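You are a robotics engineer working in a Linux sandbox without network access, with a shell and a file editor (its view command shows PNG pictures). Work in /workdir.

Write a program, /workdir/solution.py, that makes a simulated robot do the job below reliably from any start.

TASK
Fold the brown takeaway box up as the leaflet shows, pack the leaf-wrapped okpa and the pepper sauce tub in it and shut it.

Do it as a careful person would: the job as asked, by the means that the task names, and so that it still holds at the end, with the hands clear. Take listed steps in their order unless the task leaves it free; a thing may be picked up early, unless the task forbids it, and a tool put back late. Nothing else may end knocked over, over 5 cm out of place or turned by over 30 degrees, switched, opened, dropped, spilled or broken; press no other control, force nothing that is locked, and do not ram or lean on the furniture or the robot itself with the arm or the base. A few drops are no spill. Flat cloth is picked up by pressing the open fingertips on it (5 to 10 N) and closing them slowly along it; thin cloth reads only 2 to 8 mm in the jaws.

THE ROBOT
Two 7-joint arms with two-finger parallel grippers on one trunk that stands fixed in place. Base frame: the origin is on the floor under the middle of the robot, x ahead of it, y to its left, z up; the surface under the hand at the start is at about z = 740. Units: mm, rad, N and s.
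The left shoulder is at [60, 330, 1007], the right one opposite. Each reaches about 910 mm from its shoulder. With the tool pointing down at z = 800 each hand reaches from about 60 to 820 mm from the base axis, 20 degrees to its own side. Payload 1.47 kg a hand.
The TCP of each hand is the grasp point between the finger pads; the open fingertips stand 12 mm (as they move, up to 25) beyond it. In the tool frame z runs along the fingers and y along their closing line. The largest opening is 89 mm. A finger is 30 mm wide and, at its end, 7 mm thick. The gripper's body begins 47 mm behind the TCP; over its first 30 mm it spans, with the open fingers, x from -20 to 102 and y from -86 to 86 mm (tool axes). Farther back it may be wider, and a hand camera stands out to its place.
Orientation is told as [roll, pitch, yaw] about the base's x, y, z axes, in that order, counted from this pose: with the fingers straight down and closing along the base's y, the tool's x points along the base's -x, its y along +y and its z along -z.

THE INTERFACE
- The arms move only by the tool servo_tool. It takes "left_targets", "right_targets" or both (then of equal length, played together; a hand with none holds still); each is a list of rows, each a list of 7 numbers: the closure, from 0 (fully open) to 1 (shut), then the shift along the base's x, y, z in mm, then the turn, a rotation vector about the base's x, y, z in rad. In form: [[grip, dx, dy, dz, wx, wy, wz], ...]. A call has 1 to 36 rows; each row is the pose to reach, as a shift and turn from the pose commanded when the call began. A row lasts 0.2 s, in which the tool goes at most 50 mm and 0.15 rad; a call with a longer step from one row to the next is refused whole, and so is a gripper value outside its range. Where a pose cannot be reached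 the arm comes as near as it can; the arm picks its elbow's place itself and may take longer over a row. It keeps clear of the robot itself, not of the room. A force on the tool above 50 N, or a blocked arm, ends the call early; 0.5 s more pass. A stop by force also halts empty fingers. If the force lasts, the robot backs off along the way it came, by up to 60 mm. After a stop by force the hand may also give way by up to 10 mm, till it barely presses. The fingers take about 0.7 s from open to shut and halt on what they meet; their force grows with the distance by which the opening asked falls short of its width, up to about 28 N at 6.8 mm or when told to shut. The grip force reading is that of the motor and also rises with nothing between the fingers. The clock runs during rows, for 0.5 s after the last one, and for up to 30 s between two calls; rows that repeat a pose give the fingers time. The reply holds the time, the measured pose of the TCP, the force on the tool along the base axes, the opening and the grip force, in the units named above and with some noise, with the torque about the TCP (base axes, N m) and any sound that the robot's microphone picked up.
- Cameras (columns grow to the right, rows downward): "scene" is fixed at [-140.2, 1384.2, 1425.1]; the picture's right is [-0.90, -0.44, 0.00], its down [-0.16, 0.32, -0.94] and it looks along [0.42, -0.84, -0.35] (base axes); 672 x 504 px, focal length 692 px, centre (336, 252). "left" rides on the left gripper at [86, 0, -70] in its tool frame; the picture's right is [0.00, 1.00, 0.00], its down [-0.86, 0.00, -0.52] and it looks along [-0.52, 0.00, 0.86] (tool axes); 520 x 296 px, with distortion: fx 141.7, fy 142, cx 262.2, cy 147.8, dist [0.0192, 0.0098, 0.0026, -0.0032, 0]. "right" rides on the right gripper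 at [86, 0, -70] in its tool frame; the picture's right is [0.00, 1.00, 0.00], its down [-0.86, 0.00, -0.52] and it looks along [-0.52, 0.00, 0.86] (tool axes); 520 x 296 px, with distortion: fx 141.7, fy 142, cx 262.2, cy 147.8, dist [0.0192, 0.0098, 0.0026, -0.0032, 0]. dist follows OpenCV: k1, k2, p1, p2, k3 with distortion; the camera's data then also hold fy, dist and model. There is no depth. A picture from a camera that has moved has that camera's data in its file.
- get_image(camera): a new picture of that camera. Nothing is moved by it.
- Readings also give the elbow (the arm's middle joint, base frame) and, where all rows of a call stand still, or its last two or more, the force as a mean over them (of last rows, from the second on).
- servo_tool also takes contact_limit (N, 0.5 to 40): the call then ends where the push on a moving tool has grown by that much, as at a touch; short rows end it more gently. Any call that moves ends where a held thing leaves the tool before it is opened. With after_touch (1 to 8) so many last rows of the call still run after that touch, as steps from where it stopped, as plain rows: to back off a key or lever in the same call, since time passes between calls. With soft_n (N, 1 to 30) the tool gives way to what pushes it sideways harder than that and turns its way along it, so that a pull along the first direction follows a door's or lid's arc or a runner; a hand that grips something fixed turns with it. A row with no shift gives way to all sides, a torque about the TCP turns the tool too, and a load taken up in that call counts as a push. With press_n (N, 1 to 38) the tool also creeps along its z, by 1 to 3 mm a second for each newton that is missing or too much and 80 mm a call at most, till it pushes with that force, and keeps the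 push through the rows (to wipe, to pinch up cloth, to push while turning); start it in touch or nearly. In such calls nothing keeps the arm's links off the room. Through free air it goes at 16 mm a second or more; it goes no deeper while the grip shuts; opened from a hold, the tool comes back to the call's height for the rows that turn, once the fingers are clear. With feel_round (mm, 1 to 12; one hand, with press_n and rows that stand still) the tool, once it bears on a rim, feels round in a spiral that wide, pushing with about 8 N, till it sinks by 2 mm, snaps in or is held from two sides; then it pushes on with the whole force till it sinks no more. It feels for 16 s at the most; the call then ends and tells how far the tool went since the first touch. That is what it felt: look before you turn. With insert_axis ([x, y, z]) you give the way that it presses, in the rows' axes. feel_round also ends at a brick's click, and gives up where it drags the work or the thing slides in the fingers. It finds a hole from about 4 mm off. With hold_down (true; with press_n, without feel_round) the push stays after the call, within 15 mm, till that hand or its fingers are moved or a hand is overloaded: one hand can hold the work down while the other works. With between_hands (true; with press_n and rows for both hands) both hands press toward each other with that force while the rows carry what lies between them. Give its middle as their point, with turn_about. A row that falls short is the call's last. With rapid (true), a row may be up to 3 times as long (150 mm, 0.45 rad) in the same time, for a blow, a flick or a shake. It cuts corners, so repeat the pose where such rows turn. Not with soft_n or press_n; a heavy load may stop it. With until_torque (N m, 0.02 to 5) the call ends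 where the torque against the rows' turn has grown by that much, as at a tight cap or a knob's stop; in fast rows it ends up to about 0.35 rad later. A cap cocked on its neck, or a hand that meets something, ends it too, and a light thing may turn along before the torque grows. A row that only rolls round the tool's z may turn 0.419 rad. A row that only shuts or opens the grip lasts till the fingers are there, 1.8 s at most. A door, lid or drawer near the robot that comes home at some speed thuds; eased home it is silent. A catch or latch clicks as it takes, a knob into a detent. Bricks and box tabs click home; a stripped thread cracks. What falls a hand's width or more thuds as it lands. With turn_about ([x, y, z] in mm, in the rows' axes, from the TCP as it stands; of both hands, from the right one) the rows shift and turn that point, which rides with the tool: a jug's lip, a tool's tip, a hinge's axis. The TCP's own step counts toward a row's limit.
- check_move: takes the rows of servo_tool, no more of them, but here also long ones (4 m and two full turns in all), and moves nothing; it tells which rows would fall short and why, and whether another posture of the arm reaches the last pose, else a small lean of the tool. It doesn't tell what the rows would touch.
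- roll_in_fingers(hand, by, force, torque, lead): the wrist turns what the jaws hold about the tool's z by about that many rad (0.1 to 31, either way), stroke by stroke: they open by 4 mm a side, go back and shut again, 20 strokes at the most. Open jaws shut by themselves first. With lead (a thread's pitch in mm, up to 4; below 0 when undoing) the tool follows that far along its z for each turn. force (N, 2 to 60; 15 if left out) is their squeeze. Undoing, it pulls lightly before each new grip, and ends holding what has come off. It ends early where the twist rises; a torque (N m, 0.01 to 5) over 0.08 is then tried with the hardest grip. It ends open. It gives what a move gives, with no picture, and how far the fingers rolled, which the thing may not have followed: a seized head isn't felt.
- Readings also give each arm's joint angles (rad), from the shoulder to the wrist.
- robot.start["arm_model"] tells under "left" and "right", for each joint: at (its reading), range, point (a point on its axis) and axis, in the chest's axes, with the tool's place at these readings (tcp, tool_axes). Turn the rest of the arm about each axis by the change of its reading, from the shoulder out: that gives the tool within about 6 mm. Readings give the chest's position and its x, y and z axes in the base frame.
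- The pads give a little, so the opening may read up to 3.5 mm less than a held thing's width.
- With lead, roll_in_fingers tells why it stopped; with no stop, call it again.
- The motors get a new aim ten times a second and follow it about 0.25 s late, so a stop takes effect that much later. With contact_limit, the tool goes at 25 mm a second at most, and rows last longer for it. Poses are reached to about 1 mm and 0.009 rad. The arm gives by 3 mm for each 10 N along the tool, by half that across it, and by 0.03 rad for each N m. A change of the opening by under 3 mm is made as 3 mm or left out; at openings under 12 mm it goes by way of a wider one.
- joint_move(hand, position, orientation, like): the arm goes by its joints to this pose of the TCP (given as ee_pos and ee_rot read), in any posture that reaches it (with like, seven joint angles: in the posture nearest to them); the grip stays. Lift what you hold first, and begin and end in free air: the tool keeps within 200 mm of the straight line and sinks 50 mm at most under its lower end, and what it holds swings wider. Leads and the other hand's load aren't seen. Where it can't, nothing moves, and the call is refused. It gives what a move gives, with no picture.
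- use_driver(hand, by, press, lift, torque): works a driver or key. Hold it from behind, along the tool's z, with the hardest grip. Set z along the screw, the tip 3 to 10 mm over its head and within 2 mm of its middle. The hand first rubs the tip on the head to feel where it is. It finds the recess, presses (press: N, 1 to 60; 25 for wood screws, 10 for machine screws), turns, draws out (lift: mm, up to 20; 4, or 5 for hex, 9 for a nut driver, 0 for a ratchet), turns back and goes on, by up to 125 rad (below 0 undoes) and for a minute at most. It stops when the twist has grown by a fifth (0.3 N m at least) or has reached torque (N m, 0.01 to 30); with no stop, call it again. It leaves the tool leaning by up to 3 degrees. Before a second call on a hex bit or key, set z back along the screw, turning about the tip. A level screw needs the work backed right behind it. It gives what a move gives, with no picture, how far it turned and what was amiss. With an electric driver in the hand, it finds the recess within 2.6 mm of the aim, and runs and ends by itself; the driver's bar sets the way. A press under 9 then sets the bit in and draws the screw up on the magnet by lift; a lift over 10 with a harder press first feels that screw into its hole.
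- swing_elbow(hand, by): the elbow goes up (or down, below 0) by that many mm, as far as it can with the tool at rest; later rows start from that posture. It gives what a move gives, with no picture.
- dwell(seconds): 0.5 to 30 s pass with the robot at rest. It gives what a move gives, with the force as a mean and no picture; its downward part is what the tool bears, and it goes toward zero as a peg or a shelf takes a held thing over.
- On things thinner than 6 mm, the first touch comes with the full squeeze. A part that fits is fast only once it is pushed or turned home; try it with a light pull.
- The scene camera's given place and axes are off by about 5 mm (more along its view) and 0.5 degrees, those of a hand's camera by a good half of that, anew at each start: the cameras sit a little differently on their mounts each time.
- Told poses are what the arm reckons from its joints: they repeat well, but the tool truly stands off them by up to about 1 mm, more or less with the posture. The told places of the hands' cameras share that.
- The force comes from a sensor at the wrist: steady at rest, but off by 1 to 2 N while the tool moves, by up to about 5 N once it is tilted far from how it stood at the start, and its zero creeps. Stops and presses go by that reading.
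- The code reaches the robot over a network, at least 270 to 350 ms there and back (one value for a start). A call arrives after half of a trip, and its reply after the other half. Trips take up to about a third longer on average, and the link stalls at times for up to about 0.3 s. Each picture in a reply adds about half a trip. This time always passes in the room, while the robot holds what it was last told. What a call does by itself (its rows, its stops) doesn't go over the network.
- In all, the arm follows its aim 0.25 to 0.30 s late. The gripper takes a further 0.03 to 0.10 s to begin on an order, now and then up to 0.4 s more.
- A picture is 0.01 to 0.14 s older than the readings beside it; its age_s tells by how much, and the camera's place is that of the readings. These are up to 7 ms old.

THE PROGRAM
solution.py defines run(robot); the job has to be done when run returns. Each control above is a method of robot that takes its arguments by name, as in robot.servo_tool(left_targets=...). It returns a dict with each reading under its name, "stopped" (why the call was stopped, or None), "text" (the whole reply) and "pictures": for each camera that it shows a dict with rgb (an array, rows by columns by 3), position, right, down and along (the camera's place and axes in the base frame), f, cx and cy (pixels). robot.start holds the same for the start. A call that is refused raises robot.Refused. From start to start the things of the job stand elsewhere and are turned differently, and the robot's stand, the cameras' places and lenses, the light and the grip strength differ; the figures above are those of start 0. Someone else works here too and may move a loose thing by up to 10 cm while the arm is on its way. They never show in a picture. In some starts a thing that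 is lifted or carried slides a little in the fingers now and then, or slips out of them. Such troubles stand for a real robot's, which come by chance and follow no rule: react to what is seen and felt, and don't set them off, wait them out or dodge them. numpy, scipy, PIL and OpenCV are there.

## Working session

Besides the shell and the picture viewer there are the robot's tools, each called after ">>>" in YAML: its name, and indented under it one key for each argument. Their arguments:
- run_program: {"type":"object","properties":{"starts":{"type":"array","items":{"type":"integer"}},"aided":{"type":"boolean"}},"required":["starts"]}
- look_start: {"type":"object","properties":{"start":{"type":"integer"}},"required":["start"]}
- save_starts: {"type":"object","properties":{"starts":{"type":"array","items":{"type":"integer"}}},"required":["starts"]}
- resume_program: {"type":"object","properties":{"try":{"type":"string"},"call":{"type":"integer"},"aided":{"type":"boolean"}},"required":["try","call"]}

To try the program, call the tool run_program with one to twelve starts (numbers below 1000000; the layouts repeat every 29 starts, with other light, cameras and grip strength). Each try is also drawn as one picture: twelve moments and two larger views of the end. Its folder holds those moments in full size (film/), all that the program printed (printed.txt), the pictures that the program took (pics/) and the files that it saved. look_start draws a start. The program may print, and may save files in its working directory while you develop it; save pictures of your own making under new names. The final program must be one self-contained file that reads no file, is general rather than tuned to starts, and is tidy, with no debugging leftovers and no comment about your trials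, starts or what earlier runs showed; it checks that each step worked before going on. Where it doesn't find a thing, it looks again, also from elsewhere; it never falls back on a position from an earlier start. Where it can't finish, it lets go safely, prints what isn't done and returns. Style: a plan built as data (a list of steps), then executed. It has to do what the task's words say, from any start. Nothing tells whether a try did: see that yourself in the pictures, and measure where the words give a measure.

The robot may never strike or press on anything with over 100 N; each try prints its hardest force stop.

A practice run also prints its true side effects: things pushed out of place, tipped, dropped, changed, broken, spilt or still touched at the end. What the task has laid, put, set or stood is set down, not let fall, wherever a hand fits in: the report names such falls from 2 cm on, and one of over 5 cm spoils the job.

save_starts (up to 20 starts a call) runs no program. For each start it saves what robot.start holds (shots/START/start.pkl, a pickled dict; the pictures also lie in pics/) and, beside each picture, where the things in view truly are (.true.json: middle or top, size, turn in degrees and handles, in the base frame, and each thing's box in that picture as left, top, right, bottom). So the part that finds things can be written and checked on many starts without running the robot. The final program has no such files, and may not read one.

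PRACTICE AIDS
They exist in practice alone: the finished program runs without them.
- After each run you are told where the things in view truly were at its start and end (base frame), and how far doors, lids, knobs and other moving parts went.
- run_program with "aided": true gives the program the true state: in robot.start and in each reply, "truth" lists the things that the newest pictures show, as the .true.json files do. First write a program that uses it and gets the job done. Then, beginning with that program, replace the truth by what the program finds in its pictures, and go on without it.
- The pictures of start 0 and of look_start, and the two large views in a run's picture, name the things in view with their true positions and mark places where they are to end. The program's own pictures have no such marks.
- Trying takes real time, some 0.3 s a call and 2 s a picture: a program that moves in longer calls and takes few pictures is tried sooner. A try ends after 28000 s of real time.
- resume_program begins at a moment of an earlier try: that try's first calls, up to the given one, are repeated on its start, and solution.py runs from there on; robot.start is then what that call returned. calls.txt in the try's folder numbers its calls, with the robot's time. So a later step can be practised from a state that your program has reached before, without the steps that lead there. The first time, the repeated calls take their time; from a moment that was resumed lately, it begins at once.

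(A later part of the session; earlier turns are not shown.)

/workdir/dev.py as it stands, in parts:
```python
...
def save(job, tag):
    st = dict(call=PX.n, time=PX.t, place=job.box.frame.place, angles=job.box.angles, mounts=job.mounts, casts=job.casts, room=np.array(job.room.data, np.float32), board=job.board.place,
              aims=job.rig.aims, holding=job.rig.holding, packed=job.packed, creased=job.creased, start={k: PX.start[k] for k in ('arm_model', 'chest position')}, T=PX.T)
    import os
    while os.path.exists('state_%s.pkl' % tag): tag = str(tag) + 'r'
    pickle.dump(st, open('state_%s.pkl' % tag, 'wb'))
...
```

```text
truly, at the end (base frame, mm): brown takeaway box middle [438.0, 104.0, 741.0], turned -5.0 degrees; serving board middle [467.0, -253.0, 744.0], turned 3.0 degrees; brown takeaway box wall top middle [431.0, 31.0, 792.0], turned to 83.7 degrees (shut 90.0, open 0.0); brown takeaway box front wall middle [431.0, 27.0, 767.0], turned to 89.5 degrees (shut 90.0, open 0.0); brown takeaway box inner wall middle [432.0, 35.0, 768.0], turned to 95.4 degrees (shut 90.0, open 0.0); box leaflet middle [704.0, -341.0, 873.0], turned -88.0 degrees; brown takeaway box lid middle [439.0, 111.0, 792.0], turned to 92.1 degrees (shut 90.0, open 0.0); brown takeaway box right side middle [530.0, 95.0, 767.0], turned to 89.4 degrees (shut 90.0, open 0.0); brown takeaway box back wall middle [445.0, 181.0, 767.0], turned to 87.5 degrees (shut 90.0, open 0.0); brown takeaway box left back ear middle [382.0, 183.0, 767.0], turned to 89.4 degrees (shut 90.0, open 0.0); brown takeaway box left lid wing middle [354.0, 116.0, 773.0], turned to 95.2 degrees (shut 90.0, open 0.0); brown takeaway box left side middle [347.0, 112.0, 767.0], turned to 89.4 degrees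 (shut 90.0, open 0.0)
truly, parts that move: brown takeaway box left front ear turns from 90 (shut) to 0 (open) degrees: -0 at the start, -23.6 to 150.3 on the way, 89.6 at the end; brown takeaway box front wall turns from 90 (shut) to 0 (open) degrees: -0 at the start, -0.2 to 90.5 on the way, 89.5 at the end; brown takeaway box left side turns from 90 (shut) to 0 (open) degrees: 0 at the start, 0 to 144.6 on the way, 89.4 at the end; brown takeaway box wall top turns from 90 (shut) to 0 (open) degrees: -0 at the start, -0 to 87.2 on the way, 83.7 at the end; brown takeaway box inner wall turns from 90 (shut) to 0 (open) degrees: -0 at the start, -0 to 129.4 on the way, 95.4 at the end; brown takeaway box left back ear turns from 90 (shut) to 0 (open) degrees: 0 at the start, -23.6 to 153.7 on the way, 89.4 at the end; brown takeaway box right front ear turns from 90 (shut) to 0 (open) degrees: -0 at the start, -22.9 to 148.9 on the way, 89.6 at the end; brown takeaway box back wall turns from 90 (shut) to 0 (open) degrees: -0 at the start, -0.3 to 90.5 on the way, 87.5 at the end

start 1109: the program ran to its end; ended at 1092 s after 434 calls; force stops 0; side effects: none; picture: runs/093_start1109/film.png
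truly, at the start (base frame, mm): brown takeaway box middle [480.0, 283.0, 741.0], turned -10.0 degrees; leaf-wrapped okpa middle [323.0, -125.0, 765.0], turned 91.0 degrees; brown takeaway box inside top [481.0, 284.0, 743.0], turned -10.0 degrees; pepper sauce tub middle [410.0, -128.0, 764.0], turned 88.0 degrees; box leaflet middle [664.0, -104.0, 873.0], turned -111.0 degrees; serving board middle [365.0, -127.0, 744.0], turned 88.0 degrees; brown takeaway box back wall middle [499.0, 383.0, 741.0], turned to -0.0 degrees (shut 90.0, open 0.0); brown takeaway box inner wall middle [452.0, 127.0, 741.0], turned to -0.0 degrees (shut 90.0, open 0.0); brown takeaway box left back ear middle [384.0, 403.0, 741.0], turned to 0.0 degrees (shut 90.0, open 0.0); brown takeaway box left side middle [366.0, 304.0, 741.0], turned to 0.0 degrees (shut 90.0, open 0.0); brown takeaway box lid middle [516.0, 478.0, 741.0], turned to 0.0 degrees (shut 90.0, open 0.0); brown takeaway box wall top middle [457.0, 155.0, 741.0], turned to -0.0 degrees (shut 90.0, open 0.0); brown takeaway box left lid wing middle [413.0, 500.0, 741.0], turned to 0.0 degrees (shut 90.0, open 0.0); brown takeaway box right back ear middle [613.0, 361.0, 741.0], turned to 0.0 degrees (shut 90.0, open 0.0); brown takeaway box front wall middle [462.0, 183.0, 741.0], turned to -0.0 degrees (shut 90.0, open 0.0); brown takeaway box right side middle [595.0, 261.0, 741.0], turned to 0.0 degrees (shut 90.0, open 0.0)
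truly, at the end (base frame, mm): box leaflet middle [664.0, -104.0, 873.0], turned -111.0 degrees; serving board middle [365.0, -127.0, 744.0], turned 88.0 degrees; brown takeaway box wall top middle [429.0, 28.0, 792.0], turned to 84.7 degrees (shut 90.0, open 0.0); brown takeaway box front wall middle [429.0, 25.0, 767.0], turned to 89.4 degrees (shut 90.0, open 0.0); brown takeaway box lid flap middle [430.0, 36.0, 772.0], turned to 87.6 degrees (shut 90.0, open 0.0); brown takeaway box inner wall middle [430.0, 32.0, 768.0], turned to 94.4 degrees (shut 90.0, open 0.0); brown takeaway box lid middle [438.0, 108.0, 792.0], turned to 92.0 degrees (shut 90.0, open 0.0); brown takeaway box right side middle [529.0, 91.0, 767.0], turned to 89.4 degrees (shut 90.0, open 0.0); brown takeaway box back wall middle [446.0, 178.0, 767.0], turned to 87.4 degrees (shut 90.0, open 0.0); brown takeaway box left lid wing middle [354.0, 114.0, 773.0], turned to 96.6 degrees (shut 90.0, open 0.0); brown takeaway box left side middle [346.0, 111.0, 767.0], turned to 89.4 degrees (shut 90.0, open 0.0)
truly, parts that move: brown takeaway box back wall turns from 90 (shut) to 0 (open) degrees: -0 at the start, -0.6 to 90.5 on the way, 87.4 at the end; brown takeaway box inner wall turns from 90 (shut) to 0 (open) degrees: -0 at the start, -0 to 125.9 on the way, 94.4 at the end; brown takeaway box left back ear turns from 90 (shut) to 0 (open) degrees: 0 at the start, -25.4 to 147.8 on the way, 89.4 at the end; brown takeaway box left side turns from 90 (shut) to 0 (open) degrees: 0 at the start, 0 to 145.3 on the way, 89.4 at the end; brown takeaway box lid turns from 90 (shut) to 0 (open) degrees: 0 at the start, -0.4 to 92 on the way, 92 at the end; brown takeaway box wall top turns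 from 90 (shut) to 0 (open) degrees: -0 at the start, -0 to 87.4 on the way, 84.7 at the end; brown takeaway box left lid wing turns from 90 (shut) to 0 (open) degrees: 0 at the start, 0 to 162.5 on the way, 96.6 at the end; brown takeaway box right back ear turns from 90 (shut) to 0 (open) degrees: 0 at the start, -11.7 to 147.5 on the way, 89.4 at the end

start 1110: the program ran to its end; ended at 1050 s after 415 calls; force stops 0; side effects: none; picture: runs/093_start1110/film.png
truly, at the start (base frame, mm): brown takeaway box middle [487.0, 133.0, 741.0], turned -59.0 degrees; leaf-wrapped okpa middle [380.0, -239.0, 765.0], turned 110.0 degrees; brown takeaway box inside top [488.0, 134.0, 743.0], turned -59.0 degrees; pepper sauce tub middle [463.0, -214.0, 764.0], turned 107.0 degrees; serving board middle [420.0, -227.0, 744.0], turned 107.0 degrees; brown takeaway box front wall middle [400.0, 81.0, 741.0], turned to -0.0 degrees (shut 90.0, open 0.0); brown takeaway box wall top middle [375.0, 66.0, 741.0], turned to -0.0 degrees (shut 90.0, open 0.0); brown takeaway box left front ear middle [339.0, 180.0, 741.0], turned to -0.0 degrees (shut 90.0, open 0.0); brown takeaway box inner wall middle [352.0, 51.0, 741.0], turned to -0.0 degrees (shut 90.0, open 0.0); brown takeaway box left side middle [426.0, 233.0, 741.0], turned to 0.0 degrees (shut 90.0, open 0.0); brown takeaway box right front ear middle [459.0, -20.0, 741.0], turned to -0.0 degrees (shut 90.0, open 0.0); box leaflet middle [704.0, -333.0, 873.0], turned -98.0 degrees; brown takeaway box right side middle [547.0, 33.0, 741.0], turned to 0.0 degrees (shut 90.0, open 0.0); brown takeaway box back wall middle [574.0, 186.0, 741.0], turned to -0.0 degrees (shut 90.0, open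 0.0); brown takeaway box left back ear middle [513.0, 285.0, 741.0], turned to 0.0 degrees (shut 90.0, open 0.0); brown takeaway box right back ear middle [634.0, 86.0, 741.0], turned to 0.0 degrees (shut 90.0, open 0.0)
truly, at the end (base frame, mm): brown takeaway box middle [441.0, 104.0, 741.0], turned -5.0 degrees; serving board middle [420.0, -227.0, 744.0], turned 107.0 degrees; brown takeaway box wall top middle [434.0, 31.0, 792.0], turned to 86.7 degrees (shut 90.0, open 0.0); brown takeaway box front wall middle [434.0, 27.0, 767.0], turned to 89.4 degrees (shut 90.0, open 0.0); brown takeaway box lid flap middle [435.0, 39.0, 773.0], turned to 87.8 degrees (shut 90.0, open 0.0); yellow t-shirt middle [600.0, 694.0, 775.0], its own corners (two of the hem, then the upper outer ends) [[595.0, 614.0, 742.0], [577.0, 689.0, 741.0], [698.0, 711.0, 741.0], [527.0, 634.0, 743.0]], the middle of its top edge [652.0, 786.0, 742.0], 17% lying open; box leaflet middle [704.0, -333.0, 873.0], turned -98.0 degrees; brown takeaway box lid middle [442.0, 111.0, 792.0], turned to 91.7 degrees (shut 90.0, open 0.0); brown takeaway box right side middle [532.0, 95.0, 767.0], turned to 89.4 degrees (shut 90.0, open 0.0); brown takeaway box back wall middle [448.0, 181.0, 767.0], turned to 87.4 degrees (shut 90.0, open 0.0); brown takeaway box left lid wing middle [357.0, 115.0, 774.0], turned to 96.6 degrees (shut 90.0, open 0.0); brown takeaway box left side middle [350.0, 112.0, 767.0], turned to 89.4 degrees (shut 90.0, open 0.0)
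truly, parts that move: brown takeaway box front wall turns from 90 (shut) to 0 (open) degrees: -0 at the start, -0.2 to 90.5 on the way, 89.4 at the end; brown takeaway box wall top turns from 90 (shut) to 0 (open) degrees: -0 at the start, -0 to 88.3 on the way, 86.7 at the end; brown takeaway box left front ear turns from 90 (shut) to 0 (open) degrees: -0 at the start, -26.3 to 152.5 on the way, 89.6 at the end; brown takeaway box inner wall turns from 90 (shut) to 0 (open) degrees: -0 at the start, -0 to 126.7 on the way, 92.4 at the end; brown takeaway box left side turns from 90 (shut) to 0 (open) degrees: 0 at the start, 0 to 145.6 on the way, 89.4 at the end; brown takeaway box right front ear turns from 90 (shut) to 0 (open) degrees: -0 at the start, -17.2 to 148.9 on the way, 89.6 at the end; brown takeaway box right side turns from 90 (shut) to 0 (open) degrees: 0 at the start, 0 to 142.3 on the way, 89.4 at the end; brown takeaway box back wall turns from 90 (shut) to 0 (open) degrees: -0 at the start, -0.3 to 90.5 on the way, 87.4 at the end

start 1111: the program ran to its end; ended at 1039 s after 418 calls; force stops 0; side effects: none; picture: runs/093_start1111/film.png
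truly, at the start (base frame, mm): brown takeaway box middle [428.0, 228.0, 741.0], turned -57.0 degrees; leaf-wrapped okpa middle [408.0, -102.0, 765.0], turned 97.0 degrees; brown takeaway box inside top [430.0, 229.0, 743.0], turned -57.0 degrees; pepper sauce tub middle [495.0, -96.0, 764.0], turned 94.0 degrees; brown takeaway box left back ear middle [449.0, 381.0, 741.0], turned to 0.0 degrees (shut 90.0, open 0.0); serving board middle [450.0, -99.0, 744.0], turned 94.0 degrees; brown takeaway box left lid wing middle [538.0, 427.0, 741.0], turned to 0.0 degrees (shut 90.0, open 0.0); brown takeaway box back wall middle [513.0, 284.0, 741.0], turned to -0.0 degrees (shut 90.0, open 0.0); brown takeaway box lid middle [594.0, 337.0, 741.0], turned to 0.0 degrees (shut 90.0, open 0.0); brown takeaway box left side middle [364.0, 325.0, 741.0], turned to 0.0 degrees (shut 90.0, open 0.0); brown takeaway box right front ear middle [407.0, 74.0, 741.0], turned to -0.0 degrees (shut 90.0, open 0.0); brown takeaway box lid flap middle [671.0, 387.0, 741.0], turned to 0.0 degrees (shut 90.0, open 0.0); brown takeaway box right back ear middle [577.0, 186.0, 741.0], turned to 0.0 degrees (shut 90.0, open 0.0); brown takeaway box right lid wing middle [655.0, 250.0, 741.0], turned to 0.0 degrees (shut 90.0, open 0.0); brown takeaway box right side middle [492.0, 130.0, 741.0], turned to 0.0 degrees (shut 90.0, open 0.0); box leaflet middle [732.0, -185.0, 873.0], turned -89.0 degrees
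truly, at the end (base frame, mm): serving board middle [450.0, -99.0, 744.0], turned 94.0 degrees; brown takeaway box wall top middle [433.0, 31.0, 792.0], turned to 86.4 degrees (shut 90.0, open 0.0); brown takeaway box front wall middle [432.0, 28.0, 767.0], turned to 89.4 degrees (shut 90.0, open 0.0); brown takeaway box inner wall middle [433.0, 35.0, 767.0], turned to 92.7 degrees (shut 90.0, open 0.0); box leaflet middle [732.0, -185.0, 873.0], turned -89.0 degrees; brown takeaway box lid middle [441.0, 111.0, 792.0], turned to 91.8 degrees (shut 90.0, open 0.0); brown takeaway box right side middle [531.0, 95.0, 767.0], turned to 89.3 degrees (shut 90.0, open 0.0); brown takeaway box back wall middle [448.0, 182.0, 767.0], turned to 87.4 degrees (shut 90.0, open 0.0); brown takeaway box left lid wing middle [356.0, 116.0, 773.0], turned to 95.7 degrees (shut 90.0, open 0.0); brown takeaway box left side middle [349.0, 113.0, 767.0], turned to 89.3 degrees (shut 90.0, open 0.0)
truly, parts that move: brown takeaway box left back ear turns from 90 (shut) to 0 (open) degrees: 0 at the start, -24.1 to 148 on the way, 89.4 at the end; brown takeaway box left lid wing turns from 90 (shut) to 0 (open) degrees: 0 at the start, 0 to 160.7 on the way, 95.7 at the end; brown takeaway box back wall turns from 90 (shut) to 0 (open) degrees: -0 at the start, -0.7 to 90.5 on the way, 87.4 at the end; brown takeaway box lid turns from 90 (shut) to 0 (open) degrees: 0 at the start, -0.5 to 91.9 on the way, 91.8 at the end; brown takeaway box left side turns from 90 (shut) to 0 (open) degrees: 0 at the start, 0 to 144.8 on the way, 89.3 at the end; brown takeaway box right front ear turns from 90 (shut) to 0 (open) degrees: -0 at the start, -19 to 150.4 on the way, 89.6 at the end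; brown takeaway box lid flap turns from 90 (shut) to 0 (open) degrees: 0 at the start, 0 to 125.9 on the way, 87.8 at the end; brown takeaway box right back ear turns from 90 (shut) to 0 (open) degrees: 0 at the start, -18.9 to 148.8 on the way, 89.4 at the end

start 1112: the program ran to its end; ended at 1015 s after 415 calls; force stops 0; side effects: none; picture: runs/093_start1112/film.png
truly, at the start (base frame, mm): brown takeaway box middle [539.0, 119.0, 741.0], turned -91.0 degrees; leaf-wrapped okpa middle [510.0, -270.0, 765.0], turned 175.0 degrees; brown takeaway box inside top [541.0, 119.0, 743.0], turned -91.0 degrees; pepper sauce tub middle [522.0, -184.0, 764.0], turned 172.0 degrees; serving board middle [516.0, -229.0, 744.0], turned 172.0 degrees; brown takeaway box right front ear middle [434.0, 5.0, 741.0], turned to -0.0 degrees (shut 90.0, open 0.0); brown takeaway box right side middle [536.0, 2.0, 741.0], turned to 0.0 degrees (shut 90.0, open 0.0); brown takeaway box inner wall middle [381.0, 122.0, 741.0], turned to -0.0 degrees (shut 90.0, open 0.0); brown takeaway box wall top middle [409.0, 122.0, 741.0], turned to -0.0 degrees (shut 90.0, open 0.0); brown takeaway box front wall middle [437.0, 121.0, 741.0], turned to -0.0 degrees (shut 90.0, open 0.0); box leaflet middle [745.0, -232.0, 873.0], turned -92.0 degrees; brown takeaway box left front ear middle [439.0, 238.0, 741.0], turned to -0.0 degrees (shut 90.0, open 0.0); brown takeaway box right back ear middle [638.0, 0.0, 741.0], turned to 0.0 degrees (shut 90.0, open 0.0); brown takeaway box left side middle [542.0, 236.0, 741.0], turned to 0.0 degrees (shut 90.0, open 0.0); brown takeaway box back wall middle [641.0, 117.0, 741.0], turned to -0.0 degrees (shut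 90.0, open 0.0); brown takeaway box right lid wing middle [738.0, 8.0, 741.0], turned to 0.0 degrees (shut 90.0, open 0.0)
truly, at the end (base frame, mm): brown takeaway box middle [436.0, 104.0, 741.0], turned -5.0 degrees; serving board middle [516.0, -229.0, 744.0], turned 172.0 degrees; brown takeaway box wall top middle [429.0, 31.0, 792.0], turned to 86.6 degrees (shut 90.0, open 0.0); brown takeaway box front wall middle [428.0, 27.0, 767.0], turned to 89.4 degrees (shut 90.0, open 0.0); brown takeaway box inner wall middle [429.0, 35.0, 767.0], turned to 92.5 degrees (shut 90.0, open 0.0); box leaflet middle [745.0, -232.0, 873.0], turned -92.0 degrees; brown takeaway box lid middle [436.0, 111.0, 791.0], turned to 92.6 degrees (shut 90.0, open 0.0); brown takeaway box right side middle [527.0, 96.0, 767.0], turned to 89.4 degrees (shut 90.0, open 0.0); brown takeaway box back wall middle [443.0, 181.0, 767.0], turned to 87.5 degrees (shut 90.0, open 0.0); brown takeaway box left back ear middle [379.0, 183.0, 767.0], turned to 89.4 degrees (shut 90.0, open 0.0); brown takeaway box left lid wing middle [351.0, 116.0, 772.0], turned to 95.4 degrees (shut 90.0, open 0.0); brown takeaway box left side middle [344.0, 112.0, 767.0], turned to 89.4 degrees (shut 90.0, open 0.0)
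truly, parts that move: brown takeaway box right front ear turns from 90 (shut) to 0 (open) degrees: -0 at the start, -22.7 to 148 on the way, 89.6 at the end; brown takeaway box right side turns from 90 (shut) to 0 (open) degrees: 0 at the start, 0 to 144.3 on the way, 89.4 at the end; brown takeaway box inner wall turns from 90 (shut) to 0 (open) degrees: -0 at the start, -0 to 128.3 on the way, 92.5 at the end; brown takeaway box wall top turns from 90 (shut) to 0 (open) degrees: -0 at the start, -0 to 88.8 on the way, 86.6 at the end; brown takeaway box front wall turns from 90 (shut) to 0 (open) degrees: -0 at the start, -0.2 to 90.5 on the way, 89.4 at the end; brown takeaway box left front ear turns from 90 (shut) to 0 (open) degrees: -0 at the start, -21.6 to 149.6 on the way, 89.6 at the end; brown takeaway box right back ear turns from 90 (shut) to 0 (open) degrees: 0 at the start, -22.7 to 150.9 on the way, 89.4 at the end; brown takeaway box left side turns from 90 (shut) to 0 (open) degrees: 0 at the start, 0 to 143.9 on the way, 89.4 at the end

start 1114: the program ran to its end; ended at 1011 s after 410 calls; force stops 0; side effects: none; picture: runs/093_start1114/film.png
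truly, at the start (base frame, mm): brown takeaway box middle [466.0, 180.0, 741.0], turned -72.0 degrees; leaf-wrapped okpa middle [429.0, -210.0, 765.0], turned 169.0 degrees; brown takeaway box inside top [467.0, 181.0, 743.0], turned -72.0 degrees; pepper sauce tub middle [450.0, -125.0, 764.0], turned 166.0 degrees; serving board middle [439.0, -169.0, 744.0], turned 166.0 degrees; brown takeaway box back wall middle [562.0, 212.0, 741.0], turned to -0.0 degrees (shut 90.0, open 0.0); brown takeaway box left side middle [429.0, 291.0, 741.0], turned to 0.0 degrees (shut 90.0, open 0.0); brown takeaway box left back ear middle [526.0, 323.0, 741.0], turned to 0.0 degrees (shut 90.0, open 0.0); brown takeaway box front wall middle [369.0, 149.0, 741.0], turned to -0.0 degrees (shut 90.0, open 0.0); brown takeaway box left front ear middle [332.0, 259.0, 741.0], turned to -0.0 degrees (shut 90.0, open 0.0); brown takeaway box right side middle [502.0, 69.0, 741.0], turned to 0.0 degrees (shut 90.0, open 0.0); brown takeaway box wall top middle [342.0, 140.0, 741.0], turned to -0.0 degrees (shut 90.0, open 0.0); brown takeaway box right back ear middle [598.0, 101.0, 741.0], turned to 0.0 degrees (shut 90.0, open 0.0); brown takeaway box lid middle [654.0, 242.0, 741.0], turned to 0.0 degrees (shut 90.0, open 0.0); brown takeaway box left lid wing middle [624.0, 344.0, 741.0], turned to 0.0 degrees (shut 90.0, open 0.0); brown takeaway box inner wall middle [315.0, 131.0, 741.0], turned to -0.0 degrees (shut 90.0, open 0.0)
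truly, at the end (base frame, mm): brown takeaway box middle [437.0, 106.0, 741.0], turned -6.0 degrees; serving board middle [439.0, -169.0, 744.0], turned 166.0 degrees; brown takeaway box wall top middle [430.0, 33.0, 792.0], turned to 83.1 degrees (shut 90.0, open 0.0); brown takeaway box front wall middle [429.0, 30.0, 767.0], turned to 89.5 degrees (shut 90.0, open 0.0); brown takeaway box inner wall middle [430.0, 37.0, 768.0], turned to 96.1 degrees (shut 90.0, open 0.0); brown takeaway box lid flap middle [431.0, 41.0, 771.0], turned to 87.1 degrees (shut 90.0, open 0.0); brown takeaway box lid middle [438.0, 113.0, 791.0], turned to 92.6 degrees (shut 90.0, open 0.0); brown takeaway box right side middle [528.0, 97.0, 767.0], turned to 89.5 degrees (shut 90.0, open 0.0); brown takeaway box back wall middle [445.0, 183.0, 767.0], turned to 87.5 degrees (shut 90.0, open 0.0); brown takeaway box left side middle [346.0, 115.0, 767.0], turned to 89.5 degrees (shut 90.0, open 0.0); box leaflet middle [818.0, -227.0, 873.0], turned -92.0 degrees
truly, parts that move: brown takeaway box back wall turns from 90 (shut) to 0 (open) degrees: -0 at the start, -0.6 to 90.5 on the way, 87.5 at the end; brown takeaway box left side turns from 90 (shut) to 0 (open) degrees: 0 at the start, 0 to 145.6 on the way, 89.5 at the end; brown takeaway box left back ear turns from 90 (shut) to 0 (open) degrees: 0 at the start, -26.4 to 151.5 on the way, 89.4 at the end; brown takeaway box front wall turns from 90 (shut) to 0 (open) degrees: -0 at the start, -0.1 to 90.5 on the way, 89.5 at the end; brown takeaway box left front ear turns from 90 (shut) to 0 (open) degrees: -0 at the start, -26.4 to 151 on the way, 89.6 at the end; brown takeaway box right side turns from 90 (shut) to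 0 (open) degrees: 0 at the start, 0 to 144 on the way, 89.5 at the end; brown takeaway box wall top turns from 90 (shut) to 0 (open) degrees: -0 at the start, -0 to 88.1 on the way, 83.1 at the end; brown takeaway box right back ear turns from 90 (shut) to 0 (open) degrees: 0 at the start, -21.7 to 148.8 on the way, 89.4 at the end

start 1115: the program ran to its end; ended at 1020 s after 420 calls; force stops 0; side effects: none; picture: runs/093_start1115/film.png
truly, at the start (base frame, mm): brown takeaway box middle [441.0, 136.0, 741.0], turned -101.0 degrees; leaf-wrapped okpa middle [283.0, -168.0, 765.0], turned 87.0 degrees; brown takeaway box inside top [442.0, 135.0, 743.0], turned -101.0 degrees; pepper sauce tub middle [370.0, -178.0, 764.0], turned 84.0 degrees; box leaflet middle [684.0, -302.0, 873.0], turned -93.0 degrees; brown takeaway box front wall middle [341.0, 156.0, 741.0], turned to -0.0 degrees (shut 90.0, open 0.0); brown takeaway box back wall middle [541.0, 115.0, 741.0], turned to -0.0 degrees (shut 90.0, open 0.0); brown takeaway box left side middle [464.0, 250.0, 741.0], turned to 0.0 degrees (shut 90.0, open 0.0); brown takeaway box right side middle [418.0, 21.0, 741.0], turned to 0.0 degrees (shut 90.0, open 0.0); brown takeaway box wall top middle [313.0, 161.0, 741.0], turned to -0.0 degrees (shut 90.0, open 0.0); brown takeaway box left back ear middle [563.0, 230.0, 741.0], turned to 0.0 degrees (shut 90.0, open 0.0); brown takeaway box left front ear middle [363.0, 270.0, 741.0], turned to -0.0 degrees (shut 90.0, open 0.0); brown takeaway box right back ear middle [517.0, 1.0, 741.0], turned to 0.0 degrees (shut 90.0, open 0.0); brown takeaway box right front ear middle [317.0, 42.0, 741.0], turned to -0.0 degrees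 (shut 90.0, open 0.0); brown takeaway box inner wall middle [286.0, 167.0, 741.0], turned to -0.0 degrees (shut 90.0, open 0.0); brown takeaway box right lid wing middle [617.0, -8.0, 741.0], turned to 0.0 degrees (shut 90.0, open 0.0)
truly, at the end (base frame, mm): brown takeaway box wall top middle [428.0, 32.0, 792.0], turned to 86.4 degrees (shut 90.0, open 0.0); serving board middle [325.0, -173.0, 744.0], turned 84.0 degrees; box leaflet middle [684.0, -302.0, 873.0], turned -93.0 degrees; brown takeaway box front wall middle [428.0, 29.0, 767.0], turned to 89.4 degrees (shut 90.0, open 0.0); brown takeaway box inner wall middle [429.0, 36.0, 767.0], turned to 92.8 degrees (shut 90.0, open 0.0); brown takeaway box lid middle [437.0, 112.0, 791.0], turned to 93.2 degrees (shut 90.0, open 0.0); brown takeaway box right side middle [528.0, 95.0, 767.0], turned to 89.4 degrees (shut 90.0, open 0.0); brown takeaway box back wall middle [445.0, 182.0, 767.0], turned to 87.5 degrees (shut 90.0, open 0.0); brown takeaway box left side middle [345.0, 115.0, 767.0], turned to 89.4 degrees (shut 90.0, open 0.0)
truly, parts that move: brown takeaway box front wall turns from 90 (shut) to 0 (open) degrees: -0 at the start, -0.2 to 90.5 on the way, 89.4 at the end; brown takeaway box back wall turns from 90 (shut) to 0 (open) degrees: -0 at the start, -0.5 to 90.5 on the way, 87.5 at the end; brown takeaway box left side turns from 90 (shut) to 0 (open) degrees: 0 at the start, 0 to 144.7 on the way, 89.4 at the end; brown takeaway box right side turns from 90 (shut) to 0 (open) degrees: 0 at the start, 0 to 144.7 on the way, 89.4 at the end; brown takeaway box wall top turns from 90 (shut) to 0 (open) degrees: -0 at the start, -0 to 88.5 on the way, 86.4 at the end; brown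 takeaway box left back ear turns from 90 (shut) to 0 (open) degrees: 0 at the start, -23.7 to 150.1 on the way, 89.4 at the end; brown takeaway box left front ear turns from 90 (shut) to 0 (open) degrees: -0 at the start, -23.7 to 148.4 on the way, 89.6 at the end; brown takeaway box right back ear turns from 90 (shut) to 0 (open) degrees: 0 at the start, -23.8 to 151.6 on the way, 89.4 at the end
```

```bash
cd /workdir; for d in runs/093*; do echo "$d: $(cat $d/printed.txt)"; done; cat > /tmp/m.py <<'E'
import glob,os,sys
from PIL import Image, ImageDraw
ds=sorted(glob.glob('runs/%s*'%sys.argv[1]))
W,H=260,230
im=Image.new('RGB',(W*6,H*((len(ds)+2)//3)))
for i,d in enumerate(ds):
    a=Image.open(sorted(glob.glob(d+'/pics/*_right.png'))[-2]).convert('RGB').crop((130,10,390,240))
    b=Image.open(sorted(glob.glob(d+'/pics/*_left.png'))[-1]).convert('RGB').crop((175,85,349,239)).resize((W,H),Image.LANCZOS)
    ImageDraw.Draw(a).text((4,4),d[-4:],fill=(255,0,0))
    im.paste(a,((i%3)*2*W,(i//3)*H)); im.paste(b,((i%3)*2*W+W,(i//3)*H))
im.save('/workdir/v/check%s.png'%sys.argv[1])
E
python3 /tmp/m.py 093
```

```text
runs/093_start1102: 
runs/093_start1103: 
runs/093_start1104: 
runs/093_start1105: 
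runs/093_start1106: 
runs/093_start1107: 
runs/093_start1109: 
runs/093_start1110: 
runs/093_start1111: 
runs/093_start1112: 
runs/093_start1114: 
runs/093_start1115: 
```

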